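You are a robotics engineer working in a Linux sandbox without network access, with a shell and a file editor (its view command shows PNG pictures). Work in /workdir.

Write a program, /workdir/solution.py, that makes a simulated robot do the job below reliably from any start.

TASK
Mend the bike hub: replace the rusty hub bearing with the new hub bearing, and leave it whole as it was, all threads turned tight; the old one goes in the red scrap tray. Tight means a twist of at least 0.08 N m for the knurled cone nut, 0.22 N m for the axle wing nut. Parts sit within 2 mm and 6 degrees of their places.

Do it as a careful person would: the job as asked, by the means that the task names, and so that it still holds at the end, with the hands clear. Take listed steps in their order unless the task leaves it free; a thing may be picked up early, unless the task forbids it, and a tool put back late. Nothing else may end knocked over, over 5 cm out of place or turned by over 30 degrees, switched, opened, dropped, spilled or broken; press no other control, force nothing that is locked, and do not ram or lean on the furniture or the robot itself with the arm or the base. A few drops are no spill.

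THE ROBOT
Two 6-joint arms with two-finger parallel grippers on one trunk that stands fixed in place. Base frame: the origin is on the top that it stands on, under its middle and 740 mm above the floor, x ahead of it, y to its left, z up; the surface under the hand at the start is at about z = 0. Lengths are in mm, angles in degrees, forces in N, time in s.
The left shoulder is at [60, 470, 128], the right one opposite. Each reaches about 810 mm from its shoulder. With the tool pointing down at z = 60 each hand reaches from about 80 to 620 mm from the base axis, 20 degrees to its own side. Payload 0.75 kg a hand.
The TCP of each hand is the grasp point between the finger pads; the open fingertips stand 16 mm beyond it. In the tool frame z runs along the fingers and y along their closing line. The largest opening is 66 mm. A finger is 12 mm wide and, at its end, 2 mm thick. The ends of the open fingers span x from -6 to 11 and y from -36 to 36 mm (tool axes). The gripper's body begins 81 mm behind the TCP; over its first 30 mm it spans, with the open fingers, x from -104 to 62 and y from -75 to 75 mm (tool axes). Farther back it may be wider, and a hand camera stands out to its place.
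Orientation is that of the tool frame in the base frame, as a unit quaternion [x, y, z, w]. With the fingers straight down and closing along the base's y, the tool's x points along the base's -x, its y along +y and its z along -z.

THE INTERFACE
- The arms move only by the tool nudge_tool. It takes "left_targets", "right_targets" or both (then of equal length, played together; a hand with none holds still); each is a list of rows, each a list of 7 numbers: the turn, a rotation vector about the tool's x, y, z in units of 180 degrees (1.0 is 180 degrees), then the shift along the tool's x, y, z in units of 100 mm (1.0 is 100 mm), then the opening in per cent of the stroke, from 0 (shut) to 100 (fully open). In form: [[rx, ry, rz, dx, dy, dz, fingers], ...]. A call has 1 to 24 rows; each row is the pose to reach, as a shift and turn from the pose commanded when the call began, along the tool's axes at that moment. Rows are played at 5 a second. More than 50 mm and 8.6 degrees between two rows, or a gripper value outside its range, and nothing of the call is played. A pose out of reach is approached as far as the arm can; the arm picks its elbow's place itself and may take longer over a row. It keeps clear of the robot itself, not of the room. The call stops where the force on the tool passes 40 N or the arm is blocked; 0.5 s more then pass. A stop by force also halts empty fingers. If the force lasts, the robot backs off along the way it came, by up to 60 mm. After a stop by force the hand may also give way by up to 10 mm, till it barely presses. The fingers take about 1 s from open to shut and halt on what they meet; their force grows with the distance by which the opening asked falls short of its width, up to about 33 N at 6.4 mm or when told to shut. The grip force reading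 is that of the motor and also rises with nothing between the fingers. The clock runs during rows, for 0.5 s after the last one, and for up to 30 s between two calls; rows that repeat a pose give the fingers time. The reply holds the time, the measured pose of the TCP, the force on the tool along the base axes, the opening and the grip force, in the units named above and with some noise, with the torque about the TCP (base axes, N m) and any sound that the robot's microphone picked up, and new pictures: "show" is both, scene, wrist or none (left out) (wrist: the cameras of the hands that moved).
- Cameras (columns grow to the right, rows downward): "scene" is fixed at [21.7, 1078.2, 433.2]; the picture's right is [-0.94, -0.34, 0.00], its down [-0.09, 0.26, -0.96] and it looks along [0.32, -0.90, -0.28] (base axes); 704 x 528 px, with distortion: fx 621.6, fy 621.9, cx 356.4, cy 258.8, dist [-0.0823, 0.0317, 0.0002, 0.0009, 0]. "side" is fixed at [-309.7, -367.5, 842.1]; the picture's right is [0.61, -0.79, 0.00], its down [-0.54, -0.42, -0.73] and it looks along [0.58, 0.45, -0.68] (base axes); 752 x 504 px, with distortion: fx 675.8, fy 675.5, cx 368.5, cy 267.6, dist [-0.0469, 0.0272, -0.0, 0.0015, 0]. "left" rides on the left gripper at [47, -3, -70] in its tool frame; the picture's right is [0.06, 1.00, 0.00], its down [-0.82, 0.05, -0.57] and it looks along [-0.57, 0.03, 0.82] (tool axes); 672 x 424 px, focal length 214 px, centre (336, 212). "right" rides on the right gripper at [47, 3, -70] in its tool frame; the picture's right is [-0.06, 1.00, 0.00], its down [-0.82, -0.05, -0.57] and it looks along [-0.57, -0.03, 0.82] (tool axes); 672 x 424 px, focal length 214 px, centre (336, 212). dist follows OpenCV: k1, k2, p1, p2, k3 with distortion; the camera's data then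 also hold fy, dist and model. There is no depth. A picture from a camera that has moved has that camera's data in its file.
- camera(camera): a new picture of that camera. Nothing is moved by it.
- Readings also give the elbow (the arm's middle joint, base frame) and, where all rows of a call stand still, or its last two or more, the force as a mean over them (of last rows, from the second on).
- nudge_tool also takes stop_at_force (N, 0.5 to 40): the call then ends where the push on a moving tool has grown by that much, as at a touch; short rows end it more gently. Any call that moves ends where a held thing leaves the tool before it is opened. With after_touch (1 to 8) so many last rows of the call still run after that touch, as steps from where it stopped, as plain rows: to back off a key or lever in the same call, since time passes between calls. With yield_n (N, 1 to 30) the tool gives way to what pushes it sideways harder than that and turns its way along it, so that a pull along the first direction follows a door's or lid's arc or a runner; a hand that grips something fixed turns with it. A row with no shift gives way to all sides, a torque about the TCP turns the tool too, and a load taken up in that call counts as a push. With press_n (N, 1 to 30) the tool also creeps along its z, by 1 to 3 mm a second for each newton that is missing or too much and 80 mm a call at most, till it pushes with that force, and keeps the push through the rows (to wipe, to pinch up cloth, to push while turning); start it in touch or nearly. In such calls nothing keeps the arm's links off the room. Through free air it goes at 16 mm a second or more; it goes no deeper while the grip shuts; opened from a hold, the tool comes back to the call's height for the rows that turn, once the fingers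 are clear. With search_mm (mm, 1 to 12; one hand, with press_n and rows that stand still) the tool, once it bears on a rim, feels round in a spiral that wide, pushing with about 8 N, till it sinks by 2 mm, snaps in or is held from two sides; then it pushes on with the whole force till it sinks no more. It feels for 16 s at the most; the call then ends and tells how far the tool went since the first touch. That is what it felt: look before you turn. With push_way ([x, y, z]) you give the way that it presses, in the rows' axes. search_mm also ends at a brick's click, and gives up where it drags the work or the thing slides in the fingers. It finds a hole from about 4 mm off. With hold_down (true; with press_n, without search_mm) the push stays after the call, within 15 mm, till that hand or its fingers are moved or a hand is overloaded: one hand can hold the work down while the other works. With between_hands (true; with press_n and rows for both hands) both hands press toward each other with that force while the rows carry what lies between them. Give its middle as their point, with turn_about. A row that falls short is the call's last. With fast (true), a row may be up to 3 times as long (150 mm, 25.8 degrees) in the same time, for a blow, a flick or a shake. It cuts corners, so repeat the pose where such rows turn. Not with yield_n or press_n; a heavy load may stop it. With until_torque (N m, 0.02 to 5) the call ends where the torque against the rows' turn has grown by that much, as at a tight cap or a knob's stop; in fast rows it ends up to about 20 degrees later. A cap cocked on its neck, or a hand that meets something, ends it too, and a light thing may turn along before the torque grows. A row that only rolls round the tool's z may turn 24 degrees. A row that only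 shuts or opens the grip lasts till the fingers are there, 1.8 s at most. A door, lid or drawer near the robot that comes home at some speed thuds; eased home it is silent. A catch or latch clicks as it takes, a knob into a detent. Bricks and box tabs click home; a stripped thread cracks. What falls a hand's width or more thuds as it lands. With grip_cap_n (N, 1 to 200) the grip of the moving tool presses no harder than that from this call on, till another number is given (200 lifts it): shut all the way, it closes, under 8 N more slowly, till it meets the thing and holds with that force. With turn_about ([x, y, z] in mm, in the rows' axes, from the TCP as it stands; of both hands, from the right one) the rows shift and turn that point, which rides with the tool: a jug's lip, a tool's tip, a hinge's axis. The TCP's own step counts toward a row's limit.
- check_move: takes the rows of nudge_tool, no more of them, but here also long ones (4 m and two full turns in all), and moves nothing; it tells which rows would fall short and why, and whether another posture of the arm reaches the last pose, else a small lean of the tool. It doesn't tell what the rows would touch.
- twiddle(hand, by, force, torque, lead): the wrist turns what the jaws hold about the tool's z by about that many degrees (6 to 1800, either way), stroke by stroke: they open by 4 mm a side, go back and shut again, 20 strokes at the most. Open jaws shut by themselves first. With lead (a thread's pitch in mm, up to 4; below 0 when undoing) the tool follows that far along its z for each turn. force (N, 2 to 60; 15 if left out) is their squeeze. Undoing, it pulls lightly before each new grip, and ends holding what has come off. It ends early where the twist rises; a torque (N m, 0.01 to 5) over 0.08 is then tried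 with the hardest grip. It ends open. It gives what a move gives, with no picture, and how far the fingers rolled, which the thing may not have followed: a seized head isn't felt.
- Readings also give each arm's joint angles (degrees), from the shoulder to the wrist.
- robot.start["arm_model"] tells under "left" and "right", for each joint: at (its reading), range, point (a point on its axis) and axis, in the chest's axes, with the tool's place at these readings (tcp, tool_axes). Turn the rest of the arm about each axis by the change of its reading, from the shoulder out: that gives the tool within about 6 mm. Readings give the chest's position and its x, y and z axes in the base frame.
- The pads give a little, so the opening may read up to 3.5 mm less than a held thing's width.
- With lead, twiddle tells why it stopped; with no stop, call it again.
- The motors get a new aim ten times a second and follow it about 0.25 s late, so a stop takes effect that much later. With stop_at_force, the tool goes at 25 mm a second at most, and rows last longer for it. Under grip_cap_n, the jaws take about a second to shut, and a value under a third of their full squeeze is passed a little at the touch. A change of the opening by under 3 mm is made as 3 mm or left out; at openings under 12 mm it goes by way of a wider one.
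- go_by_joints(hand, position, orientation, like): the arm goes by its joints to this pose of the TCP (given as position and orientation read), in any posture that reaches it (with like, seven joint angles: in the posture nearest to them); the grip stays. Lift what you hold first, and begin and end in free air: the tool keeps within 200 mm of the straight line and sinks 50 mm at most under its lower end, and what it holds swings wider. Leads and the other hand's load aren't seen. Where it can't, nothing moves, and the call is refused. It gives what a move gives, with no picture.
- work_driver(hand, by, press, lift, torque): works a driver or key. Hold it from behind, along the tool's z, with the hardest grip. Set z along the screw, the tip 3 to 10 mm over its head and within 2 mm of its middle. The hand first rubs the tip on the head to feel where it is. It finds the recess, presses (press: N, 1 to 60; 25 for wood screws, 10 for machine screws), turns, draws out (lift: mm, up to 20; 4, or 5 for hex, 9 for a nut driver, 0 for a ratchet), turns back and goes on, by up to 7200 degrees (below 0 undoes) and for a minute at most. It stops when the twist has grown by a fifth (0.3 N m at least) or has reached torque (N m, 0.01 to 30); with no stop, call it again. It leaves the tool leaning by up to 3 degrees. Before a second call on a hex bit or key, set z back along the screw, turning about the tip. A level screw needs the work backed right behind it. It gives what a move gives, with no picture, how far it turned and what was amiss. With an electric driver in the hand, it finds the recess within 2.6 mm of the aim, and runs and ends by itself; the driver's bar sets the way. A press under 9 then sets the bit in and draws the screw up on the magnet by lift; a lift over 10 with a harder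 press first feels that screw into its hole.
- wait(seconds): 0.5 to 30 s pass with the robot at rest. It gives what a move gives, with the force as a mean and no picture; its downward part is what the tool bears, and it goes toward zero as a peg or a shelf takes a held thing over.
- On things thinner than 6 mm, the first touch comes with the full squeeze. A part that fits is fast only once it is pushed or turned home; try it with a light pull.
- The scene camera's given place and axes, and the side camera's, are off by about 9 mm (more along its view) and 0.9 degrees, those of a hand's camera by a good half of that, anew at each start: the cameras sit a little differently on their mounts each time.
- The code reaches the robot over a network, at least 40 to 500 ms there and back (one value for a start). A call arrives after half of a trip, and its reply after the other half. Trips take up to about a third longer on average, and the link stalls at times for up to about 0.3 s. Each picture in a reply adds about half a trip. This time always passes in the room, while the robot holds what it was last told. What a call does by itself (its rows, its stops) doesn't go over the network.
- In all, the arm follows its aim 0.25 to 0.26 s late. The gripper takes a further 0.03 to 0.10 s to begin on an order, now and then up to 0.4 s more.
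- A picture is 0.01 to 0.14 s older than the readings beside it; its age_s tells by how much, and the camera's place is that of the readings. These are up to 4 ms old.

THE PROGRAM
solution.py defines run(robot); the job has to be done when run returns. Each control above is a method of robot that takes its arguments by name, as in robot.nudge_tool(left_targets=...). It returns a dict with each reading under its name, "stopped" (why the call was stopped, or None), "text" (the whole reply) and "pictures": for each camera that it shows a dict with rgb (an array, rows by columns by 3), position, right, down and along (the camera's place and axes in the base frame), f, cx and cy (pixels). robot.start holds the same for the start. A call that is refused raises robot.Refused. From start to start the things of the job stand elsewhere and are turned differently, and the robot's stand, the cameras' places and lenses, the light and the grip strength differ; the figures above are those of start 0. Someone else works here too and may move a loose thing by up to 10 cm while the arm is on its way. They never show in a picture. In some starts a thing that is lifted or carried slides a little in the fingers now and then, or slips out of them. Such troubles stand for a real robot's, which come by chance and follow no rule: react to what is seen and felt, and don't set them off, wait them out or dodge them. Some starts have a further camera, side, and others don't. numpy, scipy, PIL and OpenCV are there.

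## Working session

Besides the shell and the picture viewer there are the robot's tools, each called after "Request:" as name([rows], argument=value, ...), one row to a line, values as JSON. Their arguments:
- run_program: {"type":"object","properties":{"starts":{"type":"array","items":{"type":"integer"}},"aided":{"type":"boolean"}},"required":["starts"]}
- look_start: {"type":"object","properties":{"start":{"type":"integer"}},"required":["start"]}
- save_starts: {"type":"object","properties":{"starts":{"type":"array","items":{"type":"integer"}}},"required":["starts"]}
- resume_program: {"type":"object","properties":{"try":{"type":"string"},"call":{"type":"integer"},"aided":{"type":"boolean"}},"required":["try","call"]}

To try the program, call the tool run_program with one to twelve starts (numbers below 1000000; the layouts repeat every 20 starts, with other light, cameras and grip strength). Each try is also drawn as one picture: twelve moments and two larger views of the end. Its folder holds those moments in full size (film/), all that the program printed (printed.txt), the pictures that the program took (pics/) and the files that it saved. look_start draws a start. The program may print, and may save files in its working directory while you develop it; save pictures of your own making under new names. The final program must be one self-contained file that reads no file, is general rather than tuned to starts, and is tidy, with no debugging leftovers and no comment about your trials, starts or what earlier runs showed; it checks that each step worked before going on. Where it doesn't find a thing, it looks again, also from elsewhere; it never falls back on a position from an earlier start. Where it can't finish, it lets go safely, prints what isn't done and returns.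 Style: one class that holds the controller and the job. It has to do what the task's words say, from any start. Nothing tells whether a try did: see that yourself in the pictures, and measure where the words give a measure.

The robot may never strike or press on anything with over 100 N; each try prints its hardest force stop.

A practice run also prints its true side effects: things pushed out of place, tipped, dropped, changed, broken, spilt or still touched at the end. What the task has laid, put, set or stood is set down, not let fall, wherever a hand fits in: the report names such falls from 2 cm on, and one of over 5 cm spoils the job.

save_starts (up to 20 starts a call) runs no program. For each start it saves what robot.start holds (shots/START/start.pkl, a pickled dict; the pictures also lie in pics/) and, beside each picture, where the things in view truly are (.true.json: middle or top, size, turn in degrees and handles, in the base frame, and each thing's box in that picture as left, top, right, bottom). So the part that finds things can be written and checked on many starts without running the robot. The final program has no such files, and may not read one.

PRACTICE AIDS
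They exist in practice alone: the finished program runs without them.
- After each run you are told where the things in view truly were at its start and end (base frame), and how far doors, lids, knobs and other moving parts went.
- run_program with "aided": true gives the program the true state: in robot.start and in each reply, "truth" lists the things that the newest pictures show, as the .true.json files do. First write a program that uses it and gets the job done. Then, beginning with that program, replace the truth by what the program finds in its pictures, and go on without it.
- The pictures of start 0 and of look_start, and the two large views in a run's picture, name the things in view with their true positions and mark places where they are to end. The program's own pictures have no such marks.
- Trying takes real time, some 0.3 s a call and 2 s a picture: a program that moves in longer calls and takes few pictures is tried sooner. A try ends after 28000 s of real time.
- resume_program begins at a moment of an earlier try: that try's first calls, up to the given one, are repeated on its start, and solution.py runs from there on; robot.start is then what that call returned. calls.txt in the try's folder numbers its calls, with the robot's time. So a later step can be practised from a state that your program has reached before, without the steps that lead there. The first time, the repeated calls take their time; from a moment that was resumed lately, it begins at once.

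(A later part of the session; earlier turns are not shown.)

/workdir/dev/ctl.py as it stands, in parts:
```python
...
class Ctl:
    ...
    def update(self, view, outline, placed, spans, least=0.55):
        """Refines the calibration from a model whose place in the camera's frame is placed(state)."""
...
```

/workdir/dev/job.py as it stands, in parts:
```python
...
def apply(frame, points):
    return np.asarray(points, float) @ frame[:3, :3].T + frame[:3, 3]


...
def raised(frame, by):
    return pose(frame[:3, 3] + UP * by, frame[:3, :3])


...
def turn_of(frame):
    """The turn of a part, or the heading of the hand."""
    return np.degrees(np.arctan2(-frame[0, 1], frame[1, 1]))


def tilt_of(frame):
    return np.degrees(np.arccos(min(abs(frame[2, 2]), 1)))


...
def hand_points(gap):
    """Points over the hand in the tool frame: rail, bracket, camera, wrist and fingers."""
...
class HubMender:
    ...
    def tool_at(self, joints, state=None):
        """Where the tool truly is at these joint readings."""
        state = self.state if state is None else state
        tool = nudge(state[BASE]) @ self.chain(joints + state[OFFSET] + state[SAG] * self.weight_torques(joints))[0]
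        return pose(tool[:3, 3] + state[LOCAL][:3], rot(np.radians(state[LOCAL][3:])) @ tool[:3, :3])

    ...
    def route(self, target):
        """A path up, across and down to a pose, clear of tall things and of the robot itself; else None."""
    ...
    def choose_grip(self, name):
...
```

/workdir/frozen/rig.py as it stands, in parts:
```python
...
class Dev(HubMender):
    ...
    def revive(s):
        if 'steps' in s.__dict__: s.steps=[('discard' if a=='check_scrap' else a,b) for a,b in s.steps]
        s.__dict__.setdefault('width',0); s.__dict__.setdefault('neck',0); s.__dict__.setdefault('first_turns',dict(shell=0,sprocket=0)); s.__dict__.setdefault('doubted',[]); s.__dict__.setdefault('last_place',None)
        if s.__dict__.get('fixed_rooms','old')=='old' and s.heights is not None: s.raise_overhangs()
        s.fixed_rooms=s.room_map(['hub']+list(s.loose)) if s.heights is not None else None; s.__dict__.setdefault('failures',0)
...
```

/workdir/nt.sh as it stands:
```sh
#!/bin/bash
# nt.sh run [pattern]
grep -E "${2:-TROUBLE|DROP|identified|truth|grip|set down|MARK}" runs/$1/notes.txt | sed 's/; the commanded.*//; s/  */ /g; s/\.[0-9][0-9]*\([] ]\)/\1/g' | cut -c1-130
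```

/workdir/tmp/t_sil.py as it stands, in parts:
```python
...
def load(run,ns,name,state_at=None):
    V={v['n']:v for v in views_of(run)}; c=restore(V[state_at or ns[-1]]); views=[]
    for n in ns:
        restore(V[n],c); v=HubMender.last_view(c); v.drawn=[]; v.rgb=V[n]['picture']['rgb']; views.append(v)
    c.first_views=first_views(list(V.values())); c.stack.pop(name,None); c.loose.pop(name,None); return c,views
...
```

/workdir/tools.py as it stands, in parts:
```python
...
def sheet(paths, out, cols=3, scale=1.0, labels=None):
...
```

```bash
cd /workdir; cat tmp/t_park.py; cat tmp/t_cov.py; sed -n 1,68p dev/rig.py; cat build.py
```

```text
import sys,glob; sys.path.insert(0,'dev')
from rig import *
for d in sorted(glob.glob('runs/039_*')+glob.glob('runs/04[1-6]_*')+glob.glob('runs/051_*')):
    if not os.path.exists(d+'/views.pkl'): continue
    V=pickle.load(open(d+'/views.pkl','rb'))
    v=next(v for v in V if pickle.loads(v['snap'])['held']=='wing'); v['picture']['rgb']=cv2.imdecode(v['picture']['rgb'],1)
    res=[]
    for guard in (0,1):
        c=restore(v); c.quiet=True; out=[]; c.failures=0
        if not guard: c.arm_room=lambda j:999
        for name in OVER_BEARING[::-1]:
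            c.held=name; c.stack.pop(name,None); c.grasp=inverse(c.grip_pose(name,np.eye(4),PARTS[name].grips[0])); c.reply['left_finger_gap']=PARTS[name].width
            try: t=c.choose_spot()
            except RuntimeError as e: out.append('NONE'); continue
            p=(t@c.grasp); c.loose[name]=upright(*p[:2,3]); out.append('%d,%d(%d)'%(*p[:2,3],min(Dev.arm_room(c,c.reach(t)),99)))
        res.append(out)
    print(d[5:],'same' if res[0]==res[1] else '\n   '+' '.join(res[0])+'\n   '+' '.join(res[1]),flush=True)
import sys,glob; sys.path.insert(0,'/workdir/dev')
from rig import *; from tools import sheet
from multiprocessing import Pool
def ctl(run):
    n=[l for l in open(f'runs/{run}/notes.txt') if 'MARK remove wing' in l][0].split()[4]
    d=pickle.load(open(f'runs/{run}/mark_{n}.pkl','rb')); c=Dev.__new__(Dev); c.__dict__.update(d); c.views=[]; c.robot=SimpleNamespace(n=0,check_move=lambda **k:{'text':''}); c.quiet=True; c.revive(); c.raise_overhangs(); c.fixed_rooms=c.room_map(['hub','new']); return c
def one(run):
    c=ctl(run); rng=np.random.default_rng(len(run)+int(run[-2:])); out=[]; full=dict(c.stack); newf=c.loose['new']
    for k in range(N):
        name=rng.choice(list(PARTS)); this=PARTS[name]; order=['old']+OVER_BEARING
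        c.stack={n:h for n,h in full.items() if order.index(n)<order.index(name if name!='new' else 'old')}
        c.loose={'new':newf} if name!='new' else {}
        rooms=c.room_map(); lean=rng.choice(this.leans)
        while True:
            p=c.axle+rng.normal(0,1,2)*rng.choice([60,150]); turn=spin(rng.uniform(0,360))@rot([np.radians(lean),0,0])
            f=pose(np.r_[p,0]-turn@this.middle,turn); f=raised(f,c.floor_at(np.r_[p,0])-c.bottom_of(name,f))
            P=apply(f,np.vstack(this.lumps))
            if p[0]>-100 and np.linalg.norm(p-c.pivots[0][:2])<700 and c.room_at(rooms,P+UP*(9 if c.floor_at(np.r_[p,0])>5 else 0)).min()>-2: break
        c.loose[name]=f; t=time.time(); got={}
        c.note=lambda *a: got.update(a=a)
        try: g=c.choose_grip(name); r=(g.kind,got['a'][-1])
        except RuntimeError: r=('NONE',0)
        out.append((run[4:],name,lean,np.round(p).astype(int).tolist(),int(np.linalg.norm(p-c.axle)),int(np.linalg.norm(p-c.pivots[0][:2])),*r,time.time()-t))
    return out
N=int(sys.argv[1]) if len(sys.argv)>1 else 20
if __name__=='__main__':
    from collections import Counter
    R=sum(Pool(2).map(one,['043_start104','043_start106','042_start111','042_start102','041_start103','043_start105']),[])
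    print(Counter(r[6] for r in R),'time',np.mean([r[-1] for r in R]),max(r[-1] for r in R))
    for r in sorted(R,key=lambda r:(r[6],r[1])):
        if r[6]=='NONE' or r[7]<0: print(*r[:7],'%.1f'%r[7])
import os, pickle, time, cv2, numpy as np, traceback, sys
np.set_printoptions(precision=2, suppress=True, linewidth=220)
import job
from job import *
class Spy:
    def __init__(s, robot, n=0): s._r=robot; s.n=n; s.start=robot.start; s.Refused=robot.Refused; s.log=[]; s.f=open('trace.txt','w'); s.notes=open('notes.txt','w') if hasattr(robot,'nudge_tool') else sys.stdout; s.t0=time.time()
    def __getattr__(s,k):
        fn=getattr(s._r,k)
        def call(**kw):
            r=fn(**kw); s.n+=1
            s.log.append((s.n,k,kw,{a:b for a,b in r.items() if a!='pictures'}))
            if 'left_position' in r:
                extra=[l for l in r['text'].split('\n') if not l.startswith(('t:','left_','right_','chest','left joints','right joints','stops so'))]
                s.f.write(f"{s.n} {k} t={r['t']} w={time.time()-s.t0:.0f} {({a:(len(b) if 'targets' in a else b) for a,b in kw.items()})} p={r['left_position']} F={r['left_wrist_force']} M={r['left_moment']} gap={r['left_finger_gap']},{r['left_gripper_force']} q={r['left_joint angles']} {extra}\n"); s.f.flush()
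            else: s.f.write(f"{s.n} {k} {r}\n")
            return r
        return call
def overlay(rgb,drawn,scale=3,box=(196,0,476,300)):
    x0,y0,x1,y1=box
    im=cv2.resize(np.ascontiguousarray(rgb[y0:y1,x0:x1,::-1]),None,fx=scale,fy=scale,interpolation=cv2.INTER_CUBIC)
    for px,m in drawn:
        for p,g in zip(px,m): cv2.circle(im,tuple(np.clip(np.round(((p-[x0,y0]+.5)*scale-.5)*4),-1e5,1e5).astype(int).tolist()),4,(0,255,255) if g else (255,0,255),-1,cv2.LINE_AA,2)
    return im
def fmt(a):
    if isinstance(a,(float,np.floating)): return '%.2f'%a
    if isinstance(a,tuple) and a and isinstance(a[0],float): return str(np.array(a))
    return str(a)
class Dev(HubMender):
    quiet=False
    def __init__(s,robot):
        s.views=[]
        if robot.start['t']>0:
            d=pickle.load(open(open('/workdir/resume.txt').read().strip(),'rb')); n=d.pop('_n'); d.setdefault('aimed',d.pop('aim',None)); s.__dict__.update(d); s.robot=Spy(robot,n); s.resumed=True; s.revive(); s.first_views=first_views(views_of(open('/workdir/resume.txt').read().split('/')[-2])); print('resumed at',n,robot.start['t'],s.reply['t'])
        else:
            s.resumed=False; HubMender.__init__(s,Spy(robot))
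    def revive(s):
        if 'steps' in s.__dict__: s.steps=[('discard' if a=='check_scrap' else a,b) for a,b in s.steps]
        s.__dict__.setdefault('width',0); s.__dict__.setdefault('neck',0); s.__dict__.setdefault('first_turns',dict(shell=0,sprocket=0)); s.__dict__.setdefault('doubted',[]); s.__dict__.setdefault('last_place',None)
        if s.__dict__.get('fixed_rooms','old')=='old' and s.heights is not None: s.raise_overhangs()
        s.fixed_rooms=s.room_map(['hub']+list(s.loose)) if s.heights is not None else None; s.__dict__.setdefault('failures',0)
    def note(s,*a):
        if not s.quiet: print(f"[{getattr(s.robot,'n','')}]",*[fmt(x) for x in a],flush=True,file=s.robot.notes if isinstance(s.robot,Spy) else sys.stdout)
    def last_view(s):
        v=HubMender.last_view(s); v.drawn=[]
        s.views.append(dict(n=getattr(s.robot,'n',0),snap=s.snapshot(),drawn=v.drawn,picture={k:s.reply['pictures']['left'][k] for k in ('rgb','f','cx','cy')})); return v
    def snapshot(s):
        d={k:v for k,v in s.__dict__.items() if k not in ('robot','views','resumed','first_views')}; d['reply']={k:v for k,v in s.reply.items() if k not in('pictures',)}; d['_n']=getattr(s.robot,'n',0)
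        d['fixed_rooms']=None if d.get('fixed_rooms') is None else 'yes'
        if d.get('heights') is not None: d['heights']=d['heights'].astype(np.int16)
        return pickle.dumps(d)
    def mark(s,name):
        open(f'mark_{s.robot.n}.pkl','wb').write(s.snapshot()); s.note('MARK',name,s.robot.n,'t',s.reply['t'],'wall %.0f'%(time.time()-s.robot.t0),'cpu %.0f'%time.process_time())
    def remove(s,name): s.mark('remove '+name); return HubMender.remove(s,name)
    def install(s,name): s.mark('install '+name); return HubMender.install(s,name)
    def dump(s):
        if s.resumed: s.views=[v for v in views_of(open('/workdir/resume.txt').read().split('/')[-2]) if pickle.loads(v['snap'])['heights'] is None]+s.views
        for v in s.views: v['picture']=dict(v['picture'],rgb=cv2.imencode('.png',v['picture']['rgb'])[1])
        pickle.dump(s.views,open('views.pkl','wb')); pickle.dump(s.robot.log,open('log.pkl','wb'))
def views_of(run):
    import glob
    V=pickle.load(open(sorted(glob.glob(f'/workdir/runs/{run}*'),key=len)[0]+'/views.pkl','rb'))
    for v in V: v['picture']['rgb']=cv2.imdecode(v['picture']['rgb'],1)
    return V
def first_views(V):
    out=[]
    for v in [v for v in V if pickle.loads(v['snap'])['heights'] is None and v['n']>0][-6:]:
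        c=Dev.__new__(Dev); c.__dict__.update(pickle.loads(v['snap'])); c.reply['pictures']={'left':v['picture']}; w=HubMender.last_view(c); w.drawn=[]; out.append(w)
    return out
import re,ast,sys
L=[l for l in open('/workdir/dev/job.py').read().split('\n') if not l.strip().startswith('self.note(') and not l.endswith('# DEV')]
s='\n'.join(L); ast.parse(s); open(sys.argv[1] if len(sys.argv)>1 else '/workdir/solution.py','w').write(s)
print(len(L),'lines; over 120:',sum(len(l)>120 for l in L),'over 130:',sum(len(l)>130 for l in L))
```

```bash
cd /workdir; cat > tmp/t_graze.py <<'EOF'
import sys,glob; sys.path.insert(0,'dev')
from rig import *
d=glob.glob('runs/053_start142')[0]
print(open(d+'/notes.txt').read().count('TROUBLE'))
for l in open(d+'/notes.txt'):
    n=int(l[1:l.index(']')]) if l.startswith('[') and l[1].isdigit() else -1
    if 560<n<700 and any(k in l for k in('TROUBLE','choose','grip','MARK')): print(l[:170].rstrip())
for n in (578,647,679):
    f=f'{d}/mark_{n}.pkl'
    if not os.path.exists(f): print('no',f); continue
    for guard in (0,1):
        c=Dev.__new__(Dev); c.__dict__.update(pickle.load(open(f,'rb'))); c.views=[]; c.robot=SimpleNamespace(n=0,check_move=lambda **k:{'text':''}); c.quiet=True; c.revive()
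        if not guard: c.grazes_hub=lambda p:False
        t=time.time()
        try: g=c.choose_grip('shell')
        except Exception as e: print(n,guard,e); continue
        T=c.loose['shell']@g.tool; p=c.route(raised(T,35))
        dense=np.vstack([np.linspace(a,b,6) for a,b in zip(p,p[1:])])
        H=[apply(c.tool_at(j),hand_points(66)) for j in dense]
        r=min(np.linalg.norm(h[h[:,2]<167,:2]-c.axle,axis=1).min(initial=999) for h in H)
        print(n,guard,g.kind,'tilt %.0f head %.0f'%(tilt_of(T),turn_of(T)),'min dist to axle %.0f'%r,'%.1fs'%(time.time()-t))
EOF
python3 tmp/t_graze.py; timeout 500 python3 tmp/t_cov.py 20
```

```text
9
[578] MARK install shell 578 t 1036.60 wall 1253 cpu 66
[579] grip shell usual -38.16 52.00 38.00 12.76
[581] TROUBLE shell stopped in row 20 (left hand): the force on the tool passed its limit at 47 N (the readings are from after the stop); the commanded pose is now the me
[647] MARK install shell 647 t 1189.20 wall 1415 cpu 86
[648] grip shell usual -38.16 52.00 38.00 8.97
[651] TROUBLE shell stopped in row 7 (left hand): the force on the tool passed its limit at 40 N (the readings are from after the stop); the commanded pose is now the mea
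[679] MARK install shell 679 t 1252.10 wall 1480 cpu 95
[680] grip shell usual -35.66 52.00 38.00 7.09
[696] TROUBLE shell the hub shell has shifted in the fingers
[697] MARK install shell 697 t 1283.10 wall 1525 cpu 97
578 0 usual tilt 52 head -38 min dist to axle 2 0.7s
578 1 usual tilt 52 head -38 min dist to axle 37 1.6s
647 0 usual tilt 52 head -38 min dist to axle 0 0.7s
647 1 usual tilt 44 head -38 min dist to axle 30 2.5s
679 0 usual tilt 52 head -36 min dist to axle 16 0.6s
679 1 usual tilt 52 head -36 min dist to axle 39 1.4s
Counter({'usual': 48, 'turning': 45, 'rough': 25, 'NONE': 2}) time 0.5203931450843811 3.219151258468628
start104 spacer 0 [289, 170] 91 377 NONE 0.0
start106 spacer 90 [280, 55] 59 469 NONE 0.0
start111 old 90 [196, 143] 33 354 rough -2.8
start111 spacer 90 [172, 105] 47 382 rough -2.9
start104 wing 0 [279, 161] 78 378 rough -1.1
start106 wing 120 [213, 103] 50 397 rough -3.0
start111 wing 0 [14, -92] 285 563 rough -2.3
start102 old 0 [142, 77] 42 401 usual -1.2
```

```bash
cd /workdir; python3 build.py && python3 tmp/lint.py solution.py; cp solution.py tmp/solution_055.py; grep -n "note\|DEV\|drawn" solution.py | head; df -h /workdir | tail -1; du -sh runs
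```

```text
2050 lines; over 120: 0 over 130: 0
unused function run
unused function __init__
never read []
unknown attrs []
965:        """Checks that a part is the top one on the axle, between two heights, and notes its height and turn."""
1184:        """Checks whether the part stands upright on the table near a place; if so, notes where."""
1468:        self.note_grasp(frame)
1470:    def note_grasp(self, frame):
1652:            self.note_grasp(self.on_axle(name))
/dev/vda        252G  8.7G   73G  11% /
6.8G	runs
```

Request:
run_program(starts=[300,304,305,308,310,312,313,315,316,317,318,319])

```text
start 300: the program ran to its end; ended at 1124 s after 660 calls; force stops 0; side effects: none; picture: runs/054_start300/film.png
truly, at the start (base frame, mm): new hub bearing middle [209.0, 139.0, 5.0], turned 115.0 degrees; flanged hub shell middle [260.0, 100.0, 93.0], turned -90.0 degrees; three-lug sprocket middle [260.0, 100.0, 123.0], turned -90.0 degrees; axle spacer middle [260.0, 100.0, 150.0], turned -90.0 degrees; knurled cone nut middle [260.0, 100.0, 137.0], turned -90.0 degrees; axle wing nut middle [260.0, 100.0, 166.0], turned -90.0 degrees; scrap top [255.0, -190.0, 4.0], turned -90.0 degrees; bike hub leaflet middle [571.0, 400.0, 133.0], turned -104.0 degrees; red scrap tray middle [255.0, -190.0, 13.0], turned -90.0 degrees
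truly, at the end (base frame, mm): new hub bearing middle [260.0, 100.0, 60.0], turned -123.0 degrees; flanged hub shell middle [261.0, 100.0, 93.0], turned -90.0 degrees; three-lug sprocket middle [261.0, 101.0, 123.0], turned -90.0 degrees; axle spacer middle [260.0, 100.0, 150.0], turned -90.0 degrees; knurled cone nut middle [260.0, 100.0, 137.0], turned 94.0 degrees; axle wing nut middle [260.0, 100.0, 166.0], turned 51.0 degrees; rusty hub bearing middle [254.0, -186.0, 9.0], turned -150.0 degrees; scrap top [256.0, -191.0, 4.0], turned -90.0 degrees; red scrap tray middle [256.0, -191.0, 13.0], turned -90.0 degrees
The hub is mended, both nuts are tight and the rusty bearing is in the tray.

start 304: the program ran to its end; ended at 944 s after 598 calls; force stops 0; side effects: none; picture: runs/054_start304/film.png
truly, at the start (base frame, mm): new hub bearing middle [256.0, 60.0, 5.0], turned -172.0 degrees; flanged hub shell middle [210.0, 150.0, 93.0], turned -90.0 degrees; three-lug sprocket middle [210.0, 150.0, 123.0], turned -90.0 degrees; axle spacer middle [210.0, 150.0, 150.0], turned -90.0 degrees; knurled cone nut middle [210.0, 150.0, 137.0], turned -90.0 degrees; axle wing nut middle [210.0, 150.0, 166.0], turned -90.0 degrees; scrap top [205.0, -140.0, 4.0], turned -90.0 degrees; bike hub leaflet middle [453.0, 358.0, 133.0], turned -88.0 degrees; chain oil bottle middle [630.0, -390.0, 80.0], turned -106.0 degrees
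truly, at the end (base frame, mm): new hub bearing middle [210.0, 150.0, 60.0], turned -175.0 degrees; flanged hub shell middle [210.0, 150.0, 93.0], turned -90.0 degrees; three-lug sprocket middle [211.0, 149.0, 123.0], turned -89.0 degrees; axle spacer middle [210.0, 150.0, 150.0], turned -75.0 degrees; knurled cone nut middle [210.0, 150.0, 137.0], turned -25.0 degrees; axle wing nut middle [210.0, 150.0, 166.0], turned 52.0 degrees; rusty hub bearing middle [207.0, -139.0, 9.0], turned -90.0 degrees; scrap top [204.0, -147.0, 4.0], turned -90.0 degrees; red scrap tray middle [204.0, -147.0, 13.0], turned -90.0 degrees; chain oil bottle middle [630.0, -390.0, 80.0], turned -106.0 degrees
The hub is mended, both nuts are tight and the rusty bearing is in the tray.

start 305: the program ran to its end; ended at 1009 s after 556 calls; force stops 0; side effects: none; picture: runs/054_start305/film.png
truly, at the start (base frame, mm): new hub bearing middle [176.0, 149.0, 5.0], turned -136.0 degrees; flanged hub shell middle [260.0, 200.0, 93.0], turned -90.0 degrees; three-lug sprocket middle [260.0, 200.0, 123.0], turned -90.0 degrees; axle spacer middle [260.0, 200.0, 150.0], turned -90.0 degrees; knurled cone nut middle [260.0, 200.0, 137.0], turned -90.0 degrees; axle wing nut middle [260.0, 200.0, 166.0], turned -90.0 degrees; scrap top [212.0, -24.0, 4.0], turned -42.0 degrees; bike hub leaflet middle [560.0, 450.0, 133.0], turned -90.0 degrees
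truly, at the end (base frame, mm): new hub bearing middle [260.0, 200.0, 60.0], turned -61.0 degrees; flanged hub shell middle [260.0, 200.0, 93.0], turned -91.0 degrees; three-lug sprocket middle [260.0, 199.0, 123.0], turned -90.0 degrees; axle spacer middle [260.0, 200.0, 150.0], turned -61.0 degrees; knurled cone nut middle [260.0, 200.0, 137.0], turned -18.0 degrees; axle wing nut middle [260.0, 200.0, 166.0], turned 66.0 degrees; rusty hub bearing middle [214.0, -8.0, 9.0], turned -165.0 degrees; scrap top [208.0, -18.0, 4.0], turned -41.0 degrees; red scrap tray middle [208.0, -18.0, 13.0], turned -41.0 degrees
The hub is mended, both nuts are tight and the rusty bearing is in the tray.

start 308: the program ran to its end; ended at 1030 s after 630 calls; force stops 0; side effects: none; picture: runs/054_start308/film.png
truly, at the start (base frame, mm): new hub bearing middle [173.0, 15.0, 5.0], turned 57.0 degrees; flanged hub shell middle [210.0, 150.0, 93.0], turned -90.0 degrees; three-lug sprocket middle [210.0, 150.0, 123.0], turned -90.0 degrees; axle spacer middle [210.0, 150.0, 150.0], turned -90.0 degrees; knurled cone nut middle [210.0, 150.0, 137.0], turned -90.0 degrees; axle wing nut middle [210.0, 150.0, 166.0], turned -90.0 degrees; scrap top [205.0, -140.0, 4.0], turned -90.0 degrees; bike hub leaflet middle [419.0, 511.0, 133.0], turned -98.0 degrees; chain oil bottle middle [630.0, -390.0, 80.0], turned -106.0 degrees
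truly, at the end (base frame, mm): new hub bearing middle [210.0, 150.0, 60.0], turned 73.0 degrees; flanged hub shell middle [210.0, 150.0, 93.0], turned -89.0 degrees; three-lug sprocket middle [211.0, 149.0, 123.0], turned -89.0 degrees; axle spacer middle [210.0, 150.0, 150.0], turned -90.0 degrees; knurled cone nut middle [210.0, 150.0, 137.0], turned -7.0 degrees; axle wing nut middle [210.0, 150.0, 166.0], turned 56.0 degrees; rusty hub bearing middle [208.0, -130.0, 9.0], turned -145.0 degrees; scrap top [203.0, -140.0, 4.0], turned -90.0 degrees; red scrap tray middle [203.0, -140.0, 13.0], turned -90.0 degrees; chain oil bottle middle [630.0, -390.0, 80.0], turned -106.0 degrees
The hub is mended, both nuts are tight and the rusty bearing is in the tray.

start 310: the program ran to its end; ended at 1068 s after 626 calls; force stops 0; side effects: none; picture: runs/054_start310/film.png
truly, at the start (base frame, mm): new hub bearing middle [368.0, 67.0, 5.0], turned 130.0 degrees; flanged hub shell middle [260.0, 150.0, 93.0], turned -90.0 degrees; three-lug sprocket middle [260.0, 150.0, 123.0], turned -90.0 degrees; axle spacer middle [260.0, 150.0, 150.0], turned -90.0 degrees; knurled cone nut middle [260.0, 150.0, 137.0], turned -90.0 degrees; axle wing nut middle [260.0, 150.0, 166.0], turned -90.0 degrees; scrap top [255.0, -140.0, 4.0], turned -90.0 degrees; bike hub leaflet middle [449.0, 519.0, 133.0], turned -89.0 degrees
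truly, at the end (base frame, mm): flanged hub shell middle [260.0, 149.0, 93.0], turned -90.0 degrees; three-lug sprocket middle [259.0, 149.0, 123.0], turned -90.0 degrees; axle spacer middle [260.0, 150.0, 150.0], turned -105.0 degrees; knurled cone nut middle [260.0, 150.0, 137.0], turned -20.0 degrees; axle wing nut middle [260.0, 150.0, 166.0], turned 54.0 degrees; rusty hub bearing middle [259.0, -135.0, 9.0], turned -118.0 degrees; scrap top [254.0, -147.0, 4.0], turned -90.0 degrees; red scrap tray middle [254.0, -147.0, 13.0], turned -90.0 degrees
The hub is mended, both nuts are tight and the rusty bearing is in the tray.

start 312: the program ran to its end; ended at 1073 s after 629 calls; force stops 1, the hardest at 47 N; side effects: none; picture: runs/054_start312/film.png
truly, at the start (base frame, mm): new hub bearing middle [214.0, 185.0, 5.0], turned -45.0 degrees; flanged hub shell middle [260.0, 100.0, 93.0], turned -90.0 degrees; three-lug sprocket middle [260.0, 100.0, 123.0], turned -90.0 degrees; axle spacer middle [260.0, 100.0, 150.0], turned -90.0 degrees; knurled cone nut middle [260.0, 100.0, 137.0], turned -90.0 degrees; axle wing nut middle [260.0, 100.0, 166.0], turned -90.0 degrees; scrap top [255.0, -190.0, 4.0], turned -90.0 degrees; bike hub leaflet middle [508.0, 402.0, 133.0], turned -94.0 degrees; red scrap tray middle [255.0, -190.0, 13.0], turned -90.0 degrees
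truly, at the end (base frame, mm): new hub bearing middle [260.0, 100.0, 60.0], turned 164.0 degrees; flanged hub shell middle [260.0, 100.0, 93.0], turned 30.0 degrees; three-lug sprocket middle [260.0, 99.0, 123.0], turned -88.0 degrees; axle spacer middle [260.0, 100.0, 150.0], turned -88.0 degrees; knurled cone nut middle [260.0, 100.0, 137.0], turned 34.0 degrees; axle wing nut middle [260.0, 100.0, 166.0], turned 58.0 degrees; rusty hub bearing middle [253.0, -181.0, 9.0], turned -120.0 degrees; scrap top [255.0, -190.0, 4.0], turned -90.0 degrees; red scrap tray middle [255.0, -190.0, 13.0], turned -90.0 degrees
The hub is mended, both nuts are tight and the rusty bearing is in the tray.

start 313: the program ran to its end; ended at 1088 s after 662 calls; force stops 0; side effects: none; picture: runs/054_start313/film.png
truly, at the start (base frame, mm): new hub bearing middle [195.0, 68.0, 5.0], turned 75.0 degrees; flanged hub shell middle [210.0, 150.0, 93.0], turned -90.0 degrees; three-lug sprocket middle [210.0, 150.0, 123.0], turned -90.0 degrees; axle spacer middle [210.0, 150.0, 150.0], turned -90.0 degrees; knurled cone nut middle [210.0, 150.0, 137.0], turned -90.0 degrees; axle wing nut middle [210.0, 150.0, 166.0], turned -90.0 degrees; scrap top [257.0, -42.0, 4.0], turned -172.0 degrees; bike hub leaflet middle [432.0, 463.0, 133.0], turned -89.0 degrees; chain oil bottle middle [630.0, -390.0, 80.0], turned -106.0 degrees
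truly, at the end (base frame, mm): new hub bearing middle [210.0, 150.0, 60.0], turned 135.0 degrees; flanged hub shell middle [210.0, 150.0, 93.0], turned -89.0 degrees; three-lug sprocket middle [210.0, 150.0, 123.0], turned -90.0 degrees; axle spacer middle [210.0, 150.0, 150.0], turned -90.0 degrees; knurled cone nut middle [210.0, 150.0, 137.0], turned -19.0 degrees; axle wing nut middle [210.0, 150.0, 166.0], turned -131.0 degrees; rusty hub bearing middle [252.0, -35.0, 9.0], turned -134.0 degrees; scrap top [251.0, -39.0, 4.0], turned -171.0 degrees; red scrap tray middle [251.0, -39.0, 13.0], turned -171.0 degrees; chain oil bottle middle [630.0, -390.0, 80.0], turned -106.0 degrees
The hub is mended, both nuts are tight and the rusty bearing is in the tray.

start 315: the program ran to its end; ended at 1194 s after 635 calls; force stops 0; side effects: none; picture: runs/054_start315/film.png
truly, at the start (base frame, mm): new hub bearing middle [140.0, 144.0, 5.0], turned 88.0 degrees; flanged hub shell middle [210.0, 50.0, 93.0], turned -90.0 degrees; three-lug sprocket middle [210.0, 50.0, 123.0], turned -90.0 degrees; axle spacer middle [210.0, 50.0, 150.0], turned -90.0 degrees; knurled cone nut middle [210.0, 50.0, 137.0], turned -90.0 degrees; axle wing nut middle [210.0, 50.0, 166.0], turned -90.0 degrees; scrap top [156.0, -177.0, 4.0], turned -72.0 degrees; bike hub leaflet middle [483.0, 245.0, 133.0], turned -86.0 degrees; chain oil bottle middle [630.0, -490.0, 80.0], turned -106.0 degrees
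truly, at the end (base frame, mm): new hub bearing middle [210.0, 50.0, 60.0], turned 105.0 degrees; flanged hub shell middle [210.0, 50.0, 93.0], turned -88.0 degrees; three-lug sprocket middle [211.0, 49.0, 123.0], turned -87.0 degrees; axle spacer middle [210.0, 50.0, 150.0], turned -105.0 degrees; knurled cone nut middle [210.0, 50.0, 137.0], turned -85.0 degrees; axle wing nut middle [210.0, 50.0, 166.0], turned 43.0 degrees; rusty hub bearing middle [166.0, -194.0, 9.0], turned -76.0 degrees; scrap top [156.0, -177.0, 4.0], turned -72.0 degrees; red scrap tray middle [156.0, -177.0, 13.0], turned -72.0 degrees; chain oil bottle middle [630.0, -490.0, 80.0], turned -106.0 degrees
The hub is mended, both nuts are tight and the rusty bearing is in the tray.

start 316: the program ran to its end; ended at 1643 s after 922 calls; force stops 0; side effects: none; picture: runs/054_start316/film.png
truly, at the start (base frame, mm): new hub bearing middle [306.0, 201.0, 5.0], turned 14.0 degrees; flanged hub shell middle [160.0, 200.0, 93.0], turned -90.0 degrees; three-lug sprocket middle [160.0, 200.0, 123.0], turned -90.0 degrees; axle spacer middle [160.0, 200.0, 150.0], turned -90.0 degrees; knurled cone nut middle [160.0, 200.0, 137.0], turned -90.0 degrees; axle wing nut middle [160.0, 200.0, 166.0], turned -90.0 degrees; scrap top [155.0, -90.0, 4.0], turned -90.0 degrees; bike hub leaflet middle [461.0, 470.0, 133.0], turned -110.0 degrees; chain oil bottle middle [580.0, -340.0, 80.0], turned -106.0 degrees
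truly, at the end (base frame, mm): new hub bearing middle [160.0, 200.0, 60.0], turned 16.0 degrees; flanged hub shell middle [160.0, 200.0, 93.0], turned -89.0 degrees; three-lug sprocket middle [161.0, 199.0, 123.0], turned -88.0 degrees; axle spacer middle [160.0, 200.0, 150.0], turned -90.0 degrees; knurled cone nut middle [160.0, 200.0, 137.0], turned 56.0 degrees; axle wing nut middle [160.0, 200.0, 166.0], turned -137.0 degrees; rusty hub bearing middle [157.0, -123.0, 9.0], turned -164.0 degrees; scrap top [154.0, -97.0, 4.0], turned -90.0 degrees; red scrap tray middle [154.0, -97.0, 13.0], turned -90.0 degrees; chain oil bottle middle [580.0, -340.0, 80.0], turned -106.0 degrees
The hub is mended, both nuts are tight and the rusty bearing is in the tray.

start 317: the program ran to its end; ended at 1051 s after 613 calls; force stops 0; side effects: none; picture: runs/054_start317/film.png
truly, at the start (base frame, mm): new hub bearing middle [128.0, 24.0, 5.0], turned -130.0 degrees; flanged hub shell middle [210.0, 200.0, 93.0], turned -90.0 degrees; three-lug sprocket middle [210.0, 200.0, 123.0], turned -90.0 degrees; axle spacer middle [210.0, 200.0, 150.0], turned -90.0 degrees; knurled cone nut middle [210.0, 200.0, 137.0], turned -90.0 degrees; axle wing nut middle [210.0, 200.0, 166.0], turned -90.0 degrees; scrap top [205.0, -90.0, 4.0], turned -90.0 degrees; bike hub leaflet middle [472.0, 461.0, 133.0], turned -108.0 degrees; chain oil bottle middle [630.0, -340.0, 80.0], turned -106.0 degrees
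truly, at the end (base frame, mm): new hub bearing middle [210.0, 200.0, 60.0], turned -149.0 degrees; flanged hub shell middle [210.0, 200.0, 93.0], turned -89.0 degrees; three-lug sprocket middle [210.0, 200.0, 123.0], turned -90.0 degrees; axle spacer middle [210.0, 200.0, 150.0], turned -94.0 degrees; knurled cone nut middle [210.0, 200.0, 137.0], turned -31.0 degrees; axle wing nut middle [210.0, 200.0, 166.0], turned 57.0 degrees; rusty hub bearing middle [206.0, -93.0, 9.0], turned -60.0 degrees; scrap top [206.0, -97.0, 4.0], turned -90.0 degrees; red scrap tray middle [206.0, -97.0, 13.0], turned -90.0 degrees; chain oil bottle middle [630.0, -340.0, 80.0], turned -106.0 degrees
The hub is mended, both nuts are tight and the rusty bearing is in the tray.

start 318: the program ran to its end; ended at 1279 s after 662 calls; force stops 1, the hardest at 46 N; side effects: none; picture: runs/054_start318/film.png
truly, at the start (base frame, mm): new hub bearing middle [334.0, -13.0, 5.0], turned -130.0 degrees; flanged hub shell middle [260.0, 100.0, 93.0], turned -90.0 degrees; three-lug sprocket middle [260.0, 100.0, 123.0], turned -90.0 degrees; axle spacer middle [260.0, 100.0, 150.0], turned -90.0 degrees; knurled cone nut middle [260.0, 100.0, 137.0], turned -90.0 degrees; axle wing nut middle [260.0, 100.0, 166.0], turned -90.0 degrees; scrap top [255.0, -190.0, 4.0], turned -90.0 degrees; red scrap tray middle [255.0, -190.0, 13.0], turned -90.0 degrees; bike hub leaflet middle [596.0, 278.0, 133.0], turned -93.0 degrees
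truly, at the end (base frame, mm): new hub bearing middle [260.0, 100.0, 60.0], turned -131.0 degrees; flanged hub shell middle [260.0, 100.0, 93.0], turned 29.0 degrees; three-lug sprocket middle [261.0, 99.0, 123.0], turned -91.0 degrees; axle spacer middle [260.0, 100.0, 150.0], turned -91.0 degrees; knurled cone nut middle [260.0, 100.0, 137.0], turned -17.0 degrees; axle wing nut middle [260.0, 100.0, 166.0], turned 49.0 degrees; rusty hub bearing middle [256.0, -186.0, 9.0], turned -93.0 degrees; scrap top [256.0, -191.0, 4.0], turned -90.0 degrees; red scrap tray middle [256.0, -191.0, 13.0], turned -90.0 degrees
The hub is mended, both nuts are tight and the rusty bearing is in the tray.

start 319: the program ran to its end; ended at 705 s after 322 calls; force stops 0; side effects: none; picture: runs/054_start319/film.png
truly, at the start (base frame, mm): new hub bearing middle [335.0, 86.0, 5.0], turned 15.0 degrees; flanged hub shell middle [260.0, 100.0, 93.0], turned -90.0 degrees; three-lug sprocket middle [260.0, 100.0, 123.0], turned -90.0 degrees; axle spacer middle [260.0, 100.0, 150.0], turned -90.0 degrees; knurled cone nut middle [260.0, 100.0, 137.0], turned -90.0 degrees; axle wing nut middle [260.0, 100.0, 166.0], turned -90.0 degrees; scrap top [277.0, -106.0, 4.0], turned -4.0 degrees; bike hub leaflet middle [471.0, 358.0, 133.0], turned -81.0 degrees
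truly, at the end (base frame, mm): new hub bearing middle [335.0, 86.0, 5.0], turned 15.0 degrees; flanged hub shell middle [260.0, 100.0, 93.0], turned -90.0 degrees; three-lug sprocket middle [260.0, 100.0, 123.0], turned -90.0 degrees; axle spacer middle [260.0, 100.0, 150.0], turned -90.0 degrees; knurled cone nut middle [260.0, 100.0, 137.0], turned -90.0 degrees; axle wing nut middle [289.0, -130.0, 11.0], turned 30.0 degrees; scrap top [277.0, -106.0, 4.0], turned -4.0 degrees; bike hub leaflet middle [476.0, 359.0, 133.0], turned -80.0 degrees; red scrap tray middle [277.0, -106.0, 13.0], turned -4.0 degrees
Gave up, as the wing nut was not found. Not done: remove the wing nut, remove the spacer, remove the cone nut, remove the sprocket, remove the hub shell, remove the rusty bearing, install the new bearing, install the hub shell, install the sprocket, install the cone nut, install the spacer, install the wing nut, discard the rusty bearing.
```

```bash
cd /workdir; ls runs/054_start319 | head; ls runs/054_start319/pics | wc -l; head -c 600 runs/054_start319/calls.txt; echo; cat runs/054_start319/printed.txt | head -20
```

```text
calls.txt
film
film.png
pics
printed.txt
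solution.py
164
1 3.1 s nudge_tool
2 3.9 s nudge_tool
3 8.3 s nudge_tool
4 9.0 s nudge_tool
5 11.4 s nudge_tool
6 12.2 s nudge_tool
7 15.8 s nudge_tool
8 16.6 s nudge_tool
9 20.2 s nudge_tool
10 20.9 s nudge_tool
11 23.7 s nudge_tool
12 24.5 s nudge_tool
13 30.1 s nudge_tool
14 30.9 s nudge_tool
15 34.9 s nudge_tool
16 36.3 s nudge_tool
17 37.1 s nudge_tool
18 37.9 s nudge_tool
19 38.8 s nudge_tool
20 39.5 s nudge_tool
21 40.9 s nudge_tool
22 43.3 s nudge_tool
23 44.7 s nudge_tool
24 46.9 s nudge_tool
25 47.6 s nudge_tool
26 49.2 s nudge_tool
27 51.6 s nudge_tool
28 53.0 s nudge_tool
29 55.2 s nudge_tool
30 5
Gave up, as the wing nut was not found. Not done: remove the wing nut, remove the spacer, remove the cone nut, remove the sprocket, remove the hub shell, remove the rusty bearing, install the new bearing, install the hub shell, install the sprocket, install the cone nut, install the spacer, install the wing nut, discard the rusty bearing.
```

View /workdir/runs/054_start319/film.png

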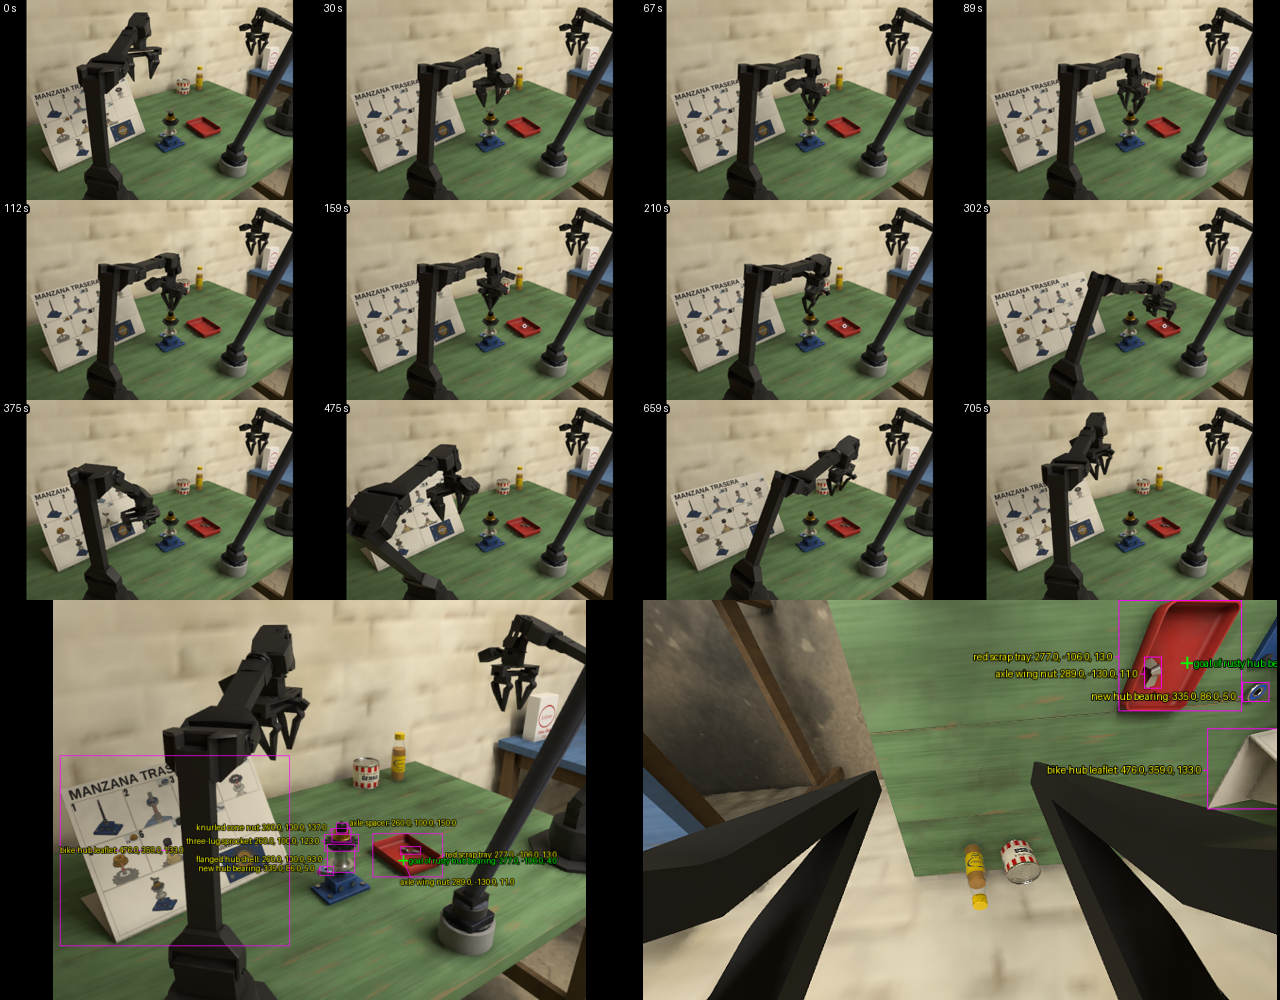

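```bash
cd /workdir; ls runs/054_start319/pics | tr '\n' ' ' | head -c 3000; echo; awk '{printf "%s:%s ", $1,$2}' runs/054_start319/calls.txt; ls runs/054_start319/film; cat tools.py dev/tools.py 2>/dev/null | head -30; cat freeze.sh; cat sm.sh
```

```text
000_left.json 000_left.png 000_right.json 000_right.png 000_scene.json 000_scene.png 000_side.json 000_side.png 002_left.json 002_left.png 005_left.json 005_left.png 007_left.json 007_left.png 010_left.json 010_left.png 012_left.json 012_left.png 015_left.json 015_left.png 018_left.json 018_left.png 023_left.json 023_left.png 124_left.json 124_left.png 127_left.json 127_left.png 130_left.json 130_left.png 133_left.json 133_left.png 135_left.json 135_left.png 139_left.json 139_left.png 141_left.json 141_left.png 145_left.json 145_left.png 148_left.json 148_left.png 151_left.json 151_left.png 155_left.json 155_left.png 160_left.json 160_left.png 162_left.json 162_left.png 165_left.json 165_left.png 168_left.json 168_left.png 173_left.json 173_left.png 177_left.json 177_left.png 181_left.json 181_left.png 184_left.json 184_left.png 186_left.json 186_left.png 189_left.json 189_left.png 201_left.json 201_left.png 206_left.json 206_left.png 208_left.json 208_left.png 210_left.json 210_left.png 214_left.json 214_left.png 216_left.json 216_left.png 218_left.json 218_left.png 220_left.json 220_left.png 223_left.json 223_left.png 225_left.json 225_left.png 229_left.json 229_left.png 232_left.json 232_left.png 234_left.json 234_left.png 238_left.json 238_left.png 245_left.json 245_left.png 248_left.json 248_left.png 252_left.json 252_left.png 257_left.json 257_left.png 260_left.json 260_left.png 262_left.json 262_left.png 266_left.json 266_left.png 271_left.json 271_left.png 273_left.json 273_left.png 275_left.json 275_left.png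 281_left.json 281_left.png 286_left.json 286_left.png 290_left.json 290_left.png 293_left.json 293_left.png 298_left.json 298_left.png 302_left.json 302_left.png 304_left.json 304_left.png 308_left.json 308_left.png 311_left.json 311_left.png 314_left.json 314_left.png 326_left.json 326_left.png 328_left.json 328_left.png 331_left.json 331_left.png 333_left.json 333_left.png 335_left.json 335_left.png 339_left.json 339_left.png 341_left.json 341_left.png 345_left.json 345_left.png 349_left.json 349_left.png 351_left.json 351_left.png 353_left.json 353_left.png 357_left.json 357_left.png 361_left.json 361_left.png 365_left.json 365_left.png 368_left.json 368_left.png 
1:3.1 2:3.9 3:8.3 4:9.0 5:11.4 6:12.2 7:15.8 8:16.6 9:20.2 10:20.9 11:23.7 12:24.5 13:30.1 14:30.9 15:34.9 16:36.3 17:37.1 18:37.9 19:38.8 20:39.5 21:40.9 22:43.3 23:44.7 24:46.9 25:47.6 26:49.2 27:51.6 28:53.0 29:55.2 30:56.6 31:59.1 32:60.5 33:62.7 34:63.5 35:64.8 36:67.2 37:68.4 38:70.6 39:71.4 40:72.2 41:72.9 42:74.3 43:76.8 44:78.2 45:80.3 46:81.8 47:84.2 48:85.6 49:87.8 50:88.5 51:89.3 52:90.7 53:93.1 54:94.5 55:96.7 56:97.4 57:98.2 58:99.6 59:102.0 60:103.4 61:105.5 62:106.3 63:107.1 64:107.9 65:109.3 66:111.8 67:113.1 68:115.3 69:116.7 70:119.1 71:120.4 72:122.6 73:124.0 74:126.4 75:127.8 76:130.0 77:131.4 78:133.9 79:135.3 80:136.5 81:137.7 82:139.3 83:140.7 84:142.9 85:143.7 86:144.5 87:145.2 88:146.0 89:147.4 90:149.8 91:151.2 92:153.1 93:154.6 94:156.9 95:157.7 96:159.3 97:160.3 98:161.8 99:163.7 100:164.4 101:167.7 102:168.5 103:174.3 104:175.2 105:176.0 106:180.0 107:180.7 108:184.7 109:185.4 110:197.6 111:199.8 112:200.6 113:204.1 114:204.9 115:210.5 116:211.2 117:212.0 118:219.3 119:220.8 120:221.6 121:227.2 122:228.0 123:228.2 124:228.2 125:232.8 126:233.6 127:233.8 128:233.9 129:239.2 130:239.9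 131:245.5 132:246.2 133:251.6 134:252.4 135:257.9 136:258.9 137:259.7 138:259.9 139:260.0 140:265.2 141:266.0 142:266.2 143:266.3 144:270.7 145:271.5 146:277.1 147:279.1 148:279.9 149:302.4 150:303.1 151:311.7 152:312.4 153:314.1 154:314.9 155:315.7 156:316.7 157:317.4 158:318.2 159:319.0 160:320.6 161:321.6 162:323.2 163:323.5 164:323.6 165:326.8 166:327.6 167:332.6 168:332.7 169:337.5 170:338.2 171:342.4 172:343.2 173:347.3 174:348.1 175:355.8 176:358.0 177:358.8 178:362.9 179:363.7 180:367.9 181:368.7 182:374.4 183:375.2 184:379.8 185:380.6 186:387.2 187:388.0 188:389.2 189:390.8 190:394.0 191:394.8 192:401.0 193:401.8 194:406.3 195:407.1 196:408.8 197:409.6 198:410.4 199:411.2 200:412.1 201:413.0 202:414.5 203:415.5 204:417.1 205:421.0 206:421.8 207:427.2 208:428.0 209:435.3 210:436.3 211:439.6 212:440.3 213:446.2 214:447.8 215:450.9 216:451.7 217:460.4 218:462.8 219:463.6 220:468.9 221:469.7 222:469.9 223:470.0 224:474.6 225:475.4 226:475.6 227:475.7 228:481.0 229:481.7 230:487.3 231:488.2 232:493.5 233:494.3 234:494.5 235:494.6 236:500.0 237:501.0 238:501.8 239:502.1 240:502.3 241:507.7 242:509.6 243:510.4 244:510.6 245:510.8 246:515.1 247:515.9 248:521.5 249:523.5 250:524.4 251:524.7 252:524.8 253:528.0 254:528.8 255:545.1 256:545.2 257:549.8 258:550.6 259:554.2 260:555.0 261:560.8 262:564.7 263:565.5 264:573.0 265:577.5 266:578.3 267:580.2 268:581.0 269:581.8 270:582.8 271:583.5 272:584.3 273:585.1 274:585.9 275:586.7 276:587.9 277:588.9 278:590.5 279:594.3 280:595.1 281:598.6 282:599.4 283:605.1 284:606.1 285:606.9 286:610.8 287:611.6 288:615.5 289:616.3 290:626.1 291:627.7 292:628.5 293:633.8 294:634.6 295:634.8 296:635.0 297:639.5 298:640.3 299:640.5 300:640.7 301:645.9 302:646.6 303:652.2 304:653.0 305:658.4 306:659.1 307:664.7 308:665.7 309:666.5 310:666.7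 311:666.8 312:672.0 313:672.8 314:673.0 315:673.1 316:677.5 317:678.3 318:683.9 319:685.9 320:686.7 321:703.2 322:705.2 00_0s.png
01_30s.png
02_67s.png
03_89s.png
04_112s.png
05_159s.png
06_210s.png
07_302s.png
08_375s.png
09_475s.png
10_659s.png
11_705s.png
import cv2, numpy as np
def sheet(paths, out, cols=3, scale=1.0, labels=None):
    ims=[cv2.imread(p) if isinstance(p,str) else p for p in paths]
    ims=[cv2.resize(i,None,fx=scale,fy=scale,interpolation=cv2.INTER_CUBIC if scale>1 else cv2.INTER_AREA) for i in ims]
    h=max(i.shape[0] for i in ims); w=max(i.shape[1] for i in ims)
    rows=(len(ims)+cols-1)//cols
    S=np.zeros((rows*h,cols*w,3),np.uint8)
    for k,i in enumerate(ims):
        r,c=divmod(k,cols); S[r*h:r*h+i.shape[0],c*w:c*w+i.shape[1]]=i
        if labels: cv2.putText(S,str(labels[k]),(c*w+4,r*h+16),0,0.5,(0,255,255),1,cv2.LINE_AA)
    cv2.imwrite(out,S)
def crop(p,box,scale,out=None):
    i=cv2.imread(p) if isinstance(p,str) else p
    i=i[max(0,box[1]):box[3],max(0,box[0]):box[2]]
    i=cv2.resize(i,None,fx=scale,fy=scale,interpolation=cv2.INTER_CUBIC)
    if out: cv2.imwrite(out,i)
    return i
def grid(rgb,box,s,step=20,gamma=1.0):
    im=crop(np.ascontiguousarray(rgb[:,:,::-1]),box,s)
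    im=(255*(im/255.)**gamma).astype(np.uint8)
    for x in range((box[0]//step+1)*step,box[2],step): cv2.putText(im,str(x),(int((x-box[0]+.5)*s)-12,12),0,0.4,(0,255,255),1); cv2.line(im,(int((x-box[0]+.5)*s),14),(int((x-box[0]+.5)*s),22),(0,255,255))
    for y in range((box[1]//step+1)*step,box[3],step): cv2.putText(im,str(y),(0,int((y-box[1]+.5)*s)-2),0,0.4,(0,255,255),1); cv2.line(im,(0,int((y-box[1]+.5)*s)),(22,int((y-box[1]+.5)*s)),(0,255,255))
    return im
#!/bin/bash
mkdir -p /workdir/frozen; cp /workdir/dev/job.py /workdir/dev/rig.py /workdir/frozen/
cat > /workdir/solution.py <<'PY'
import sys; sys.path.insert(0,'/workdir/frozen')
from rig import *
def run(robot):
    c=CLS(robot)
    try:
        c.mend(); print('done')
    except Exception as e: traceback.print_exc(file=c.robot.notes); print('FAILED',c.robot.n,e)
    finally: c.dump()
PY
sed -i "s/CLS/${1:-Dev}/" /workdir/solution.py
#!/bin/bash
# sm.sh 043 : troubles and final twists
for d in runs/$1*; do r=$(basename $d); echo "== $r $(awk '/wrench/{l=$0} /seat (cone|wing)/{split(l,a," "); printf "%s:%s ",$3,a[5]}' $d/notes.txt)"; ./nt.sh $r 'TROUBLE|identified|DROP|Traceback|Error' | head -${2:-14}; done
```

```bash
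cd /workdir; python3 - <<'EOF'
import sys; sys.path.insert(0,'dev')
from tools import *
ns=[23,124,127,130,133,135,139,141,145,148,151,155]
sheet([f'runs/054_start319/pics/{n:03d}_left.png' for n in ns],'tmp/a.png',3,0.75,ns)
EOF
cat runs/054_start319/pics/124_left.json | head -40
```

```text
{"position": [195.0, 207.7, 260.0], "right": [0.8373, 0.5447, -0.0478], "down": [0.2927, -0.3726, 0.8806], "along": [0.4618, -0.7513, -0.4714], "f": 214.0, "cx": 336.0, "cy": 212.0, "age_s": 0.04}
```

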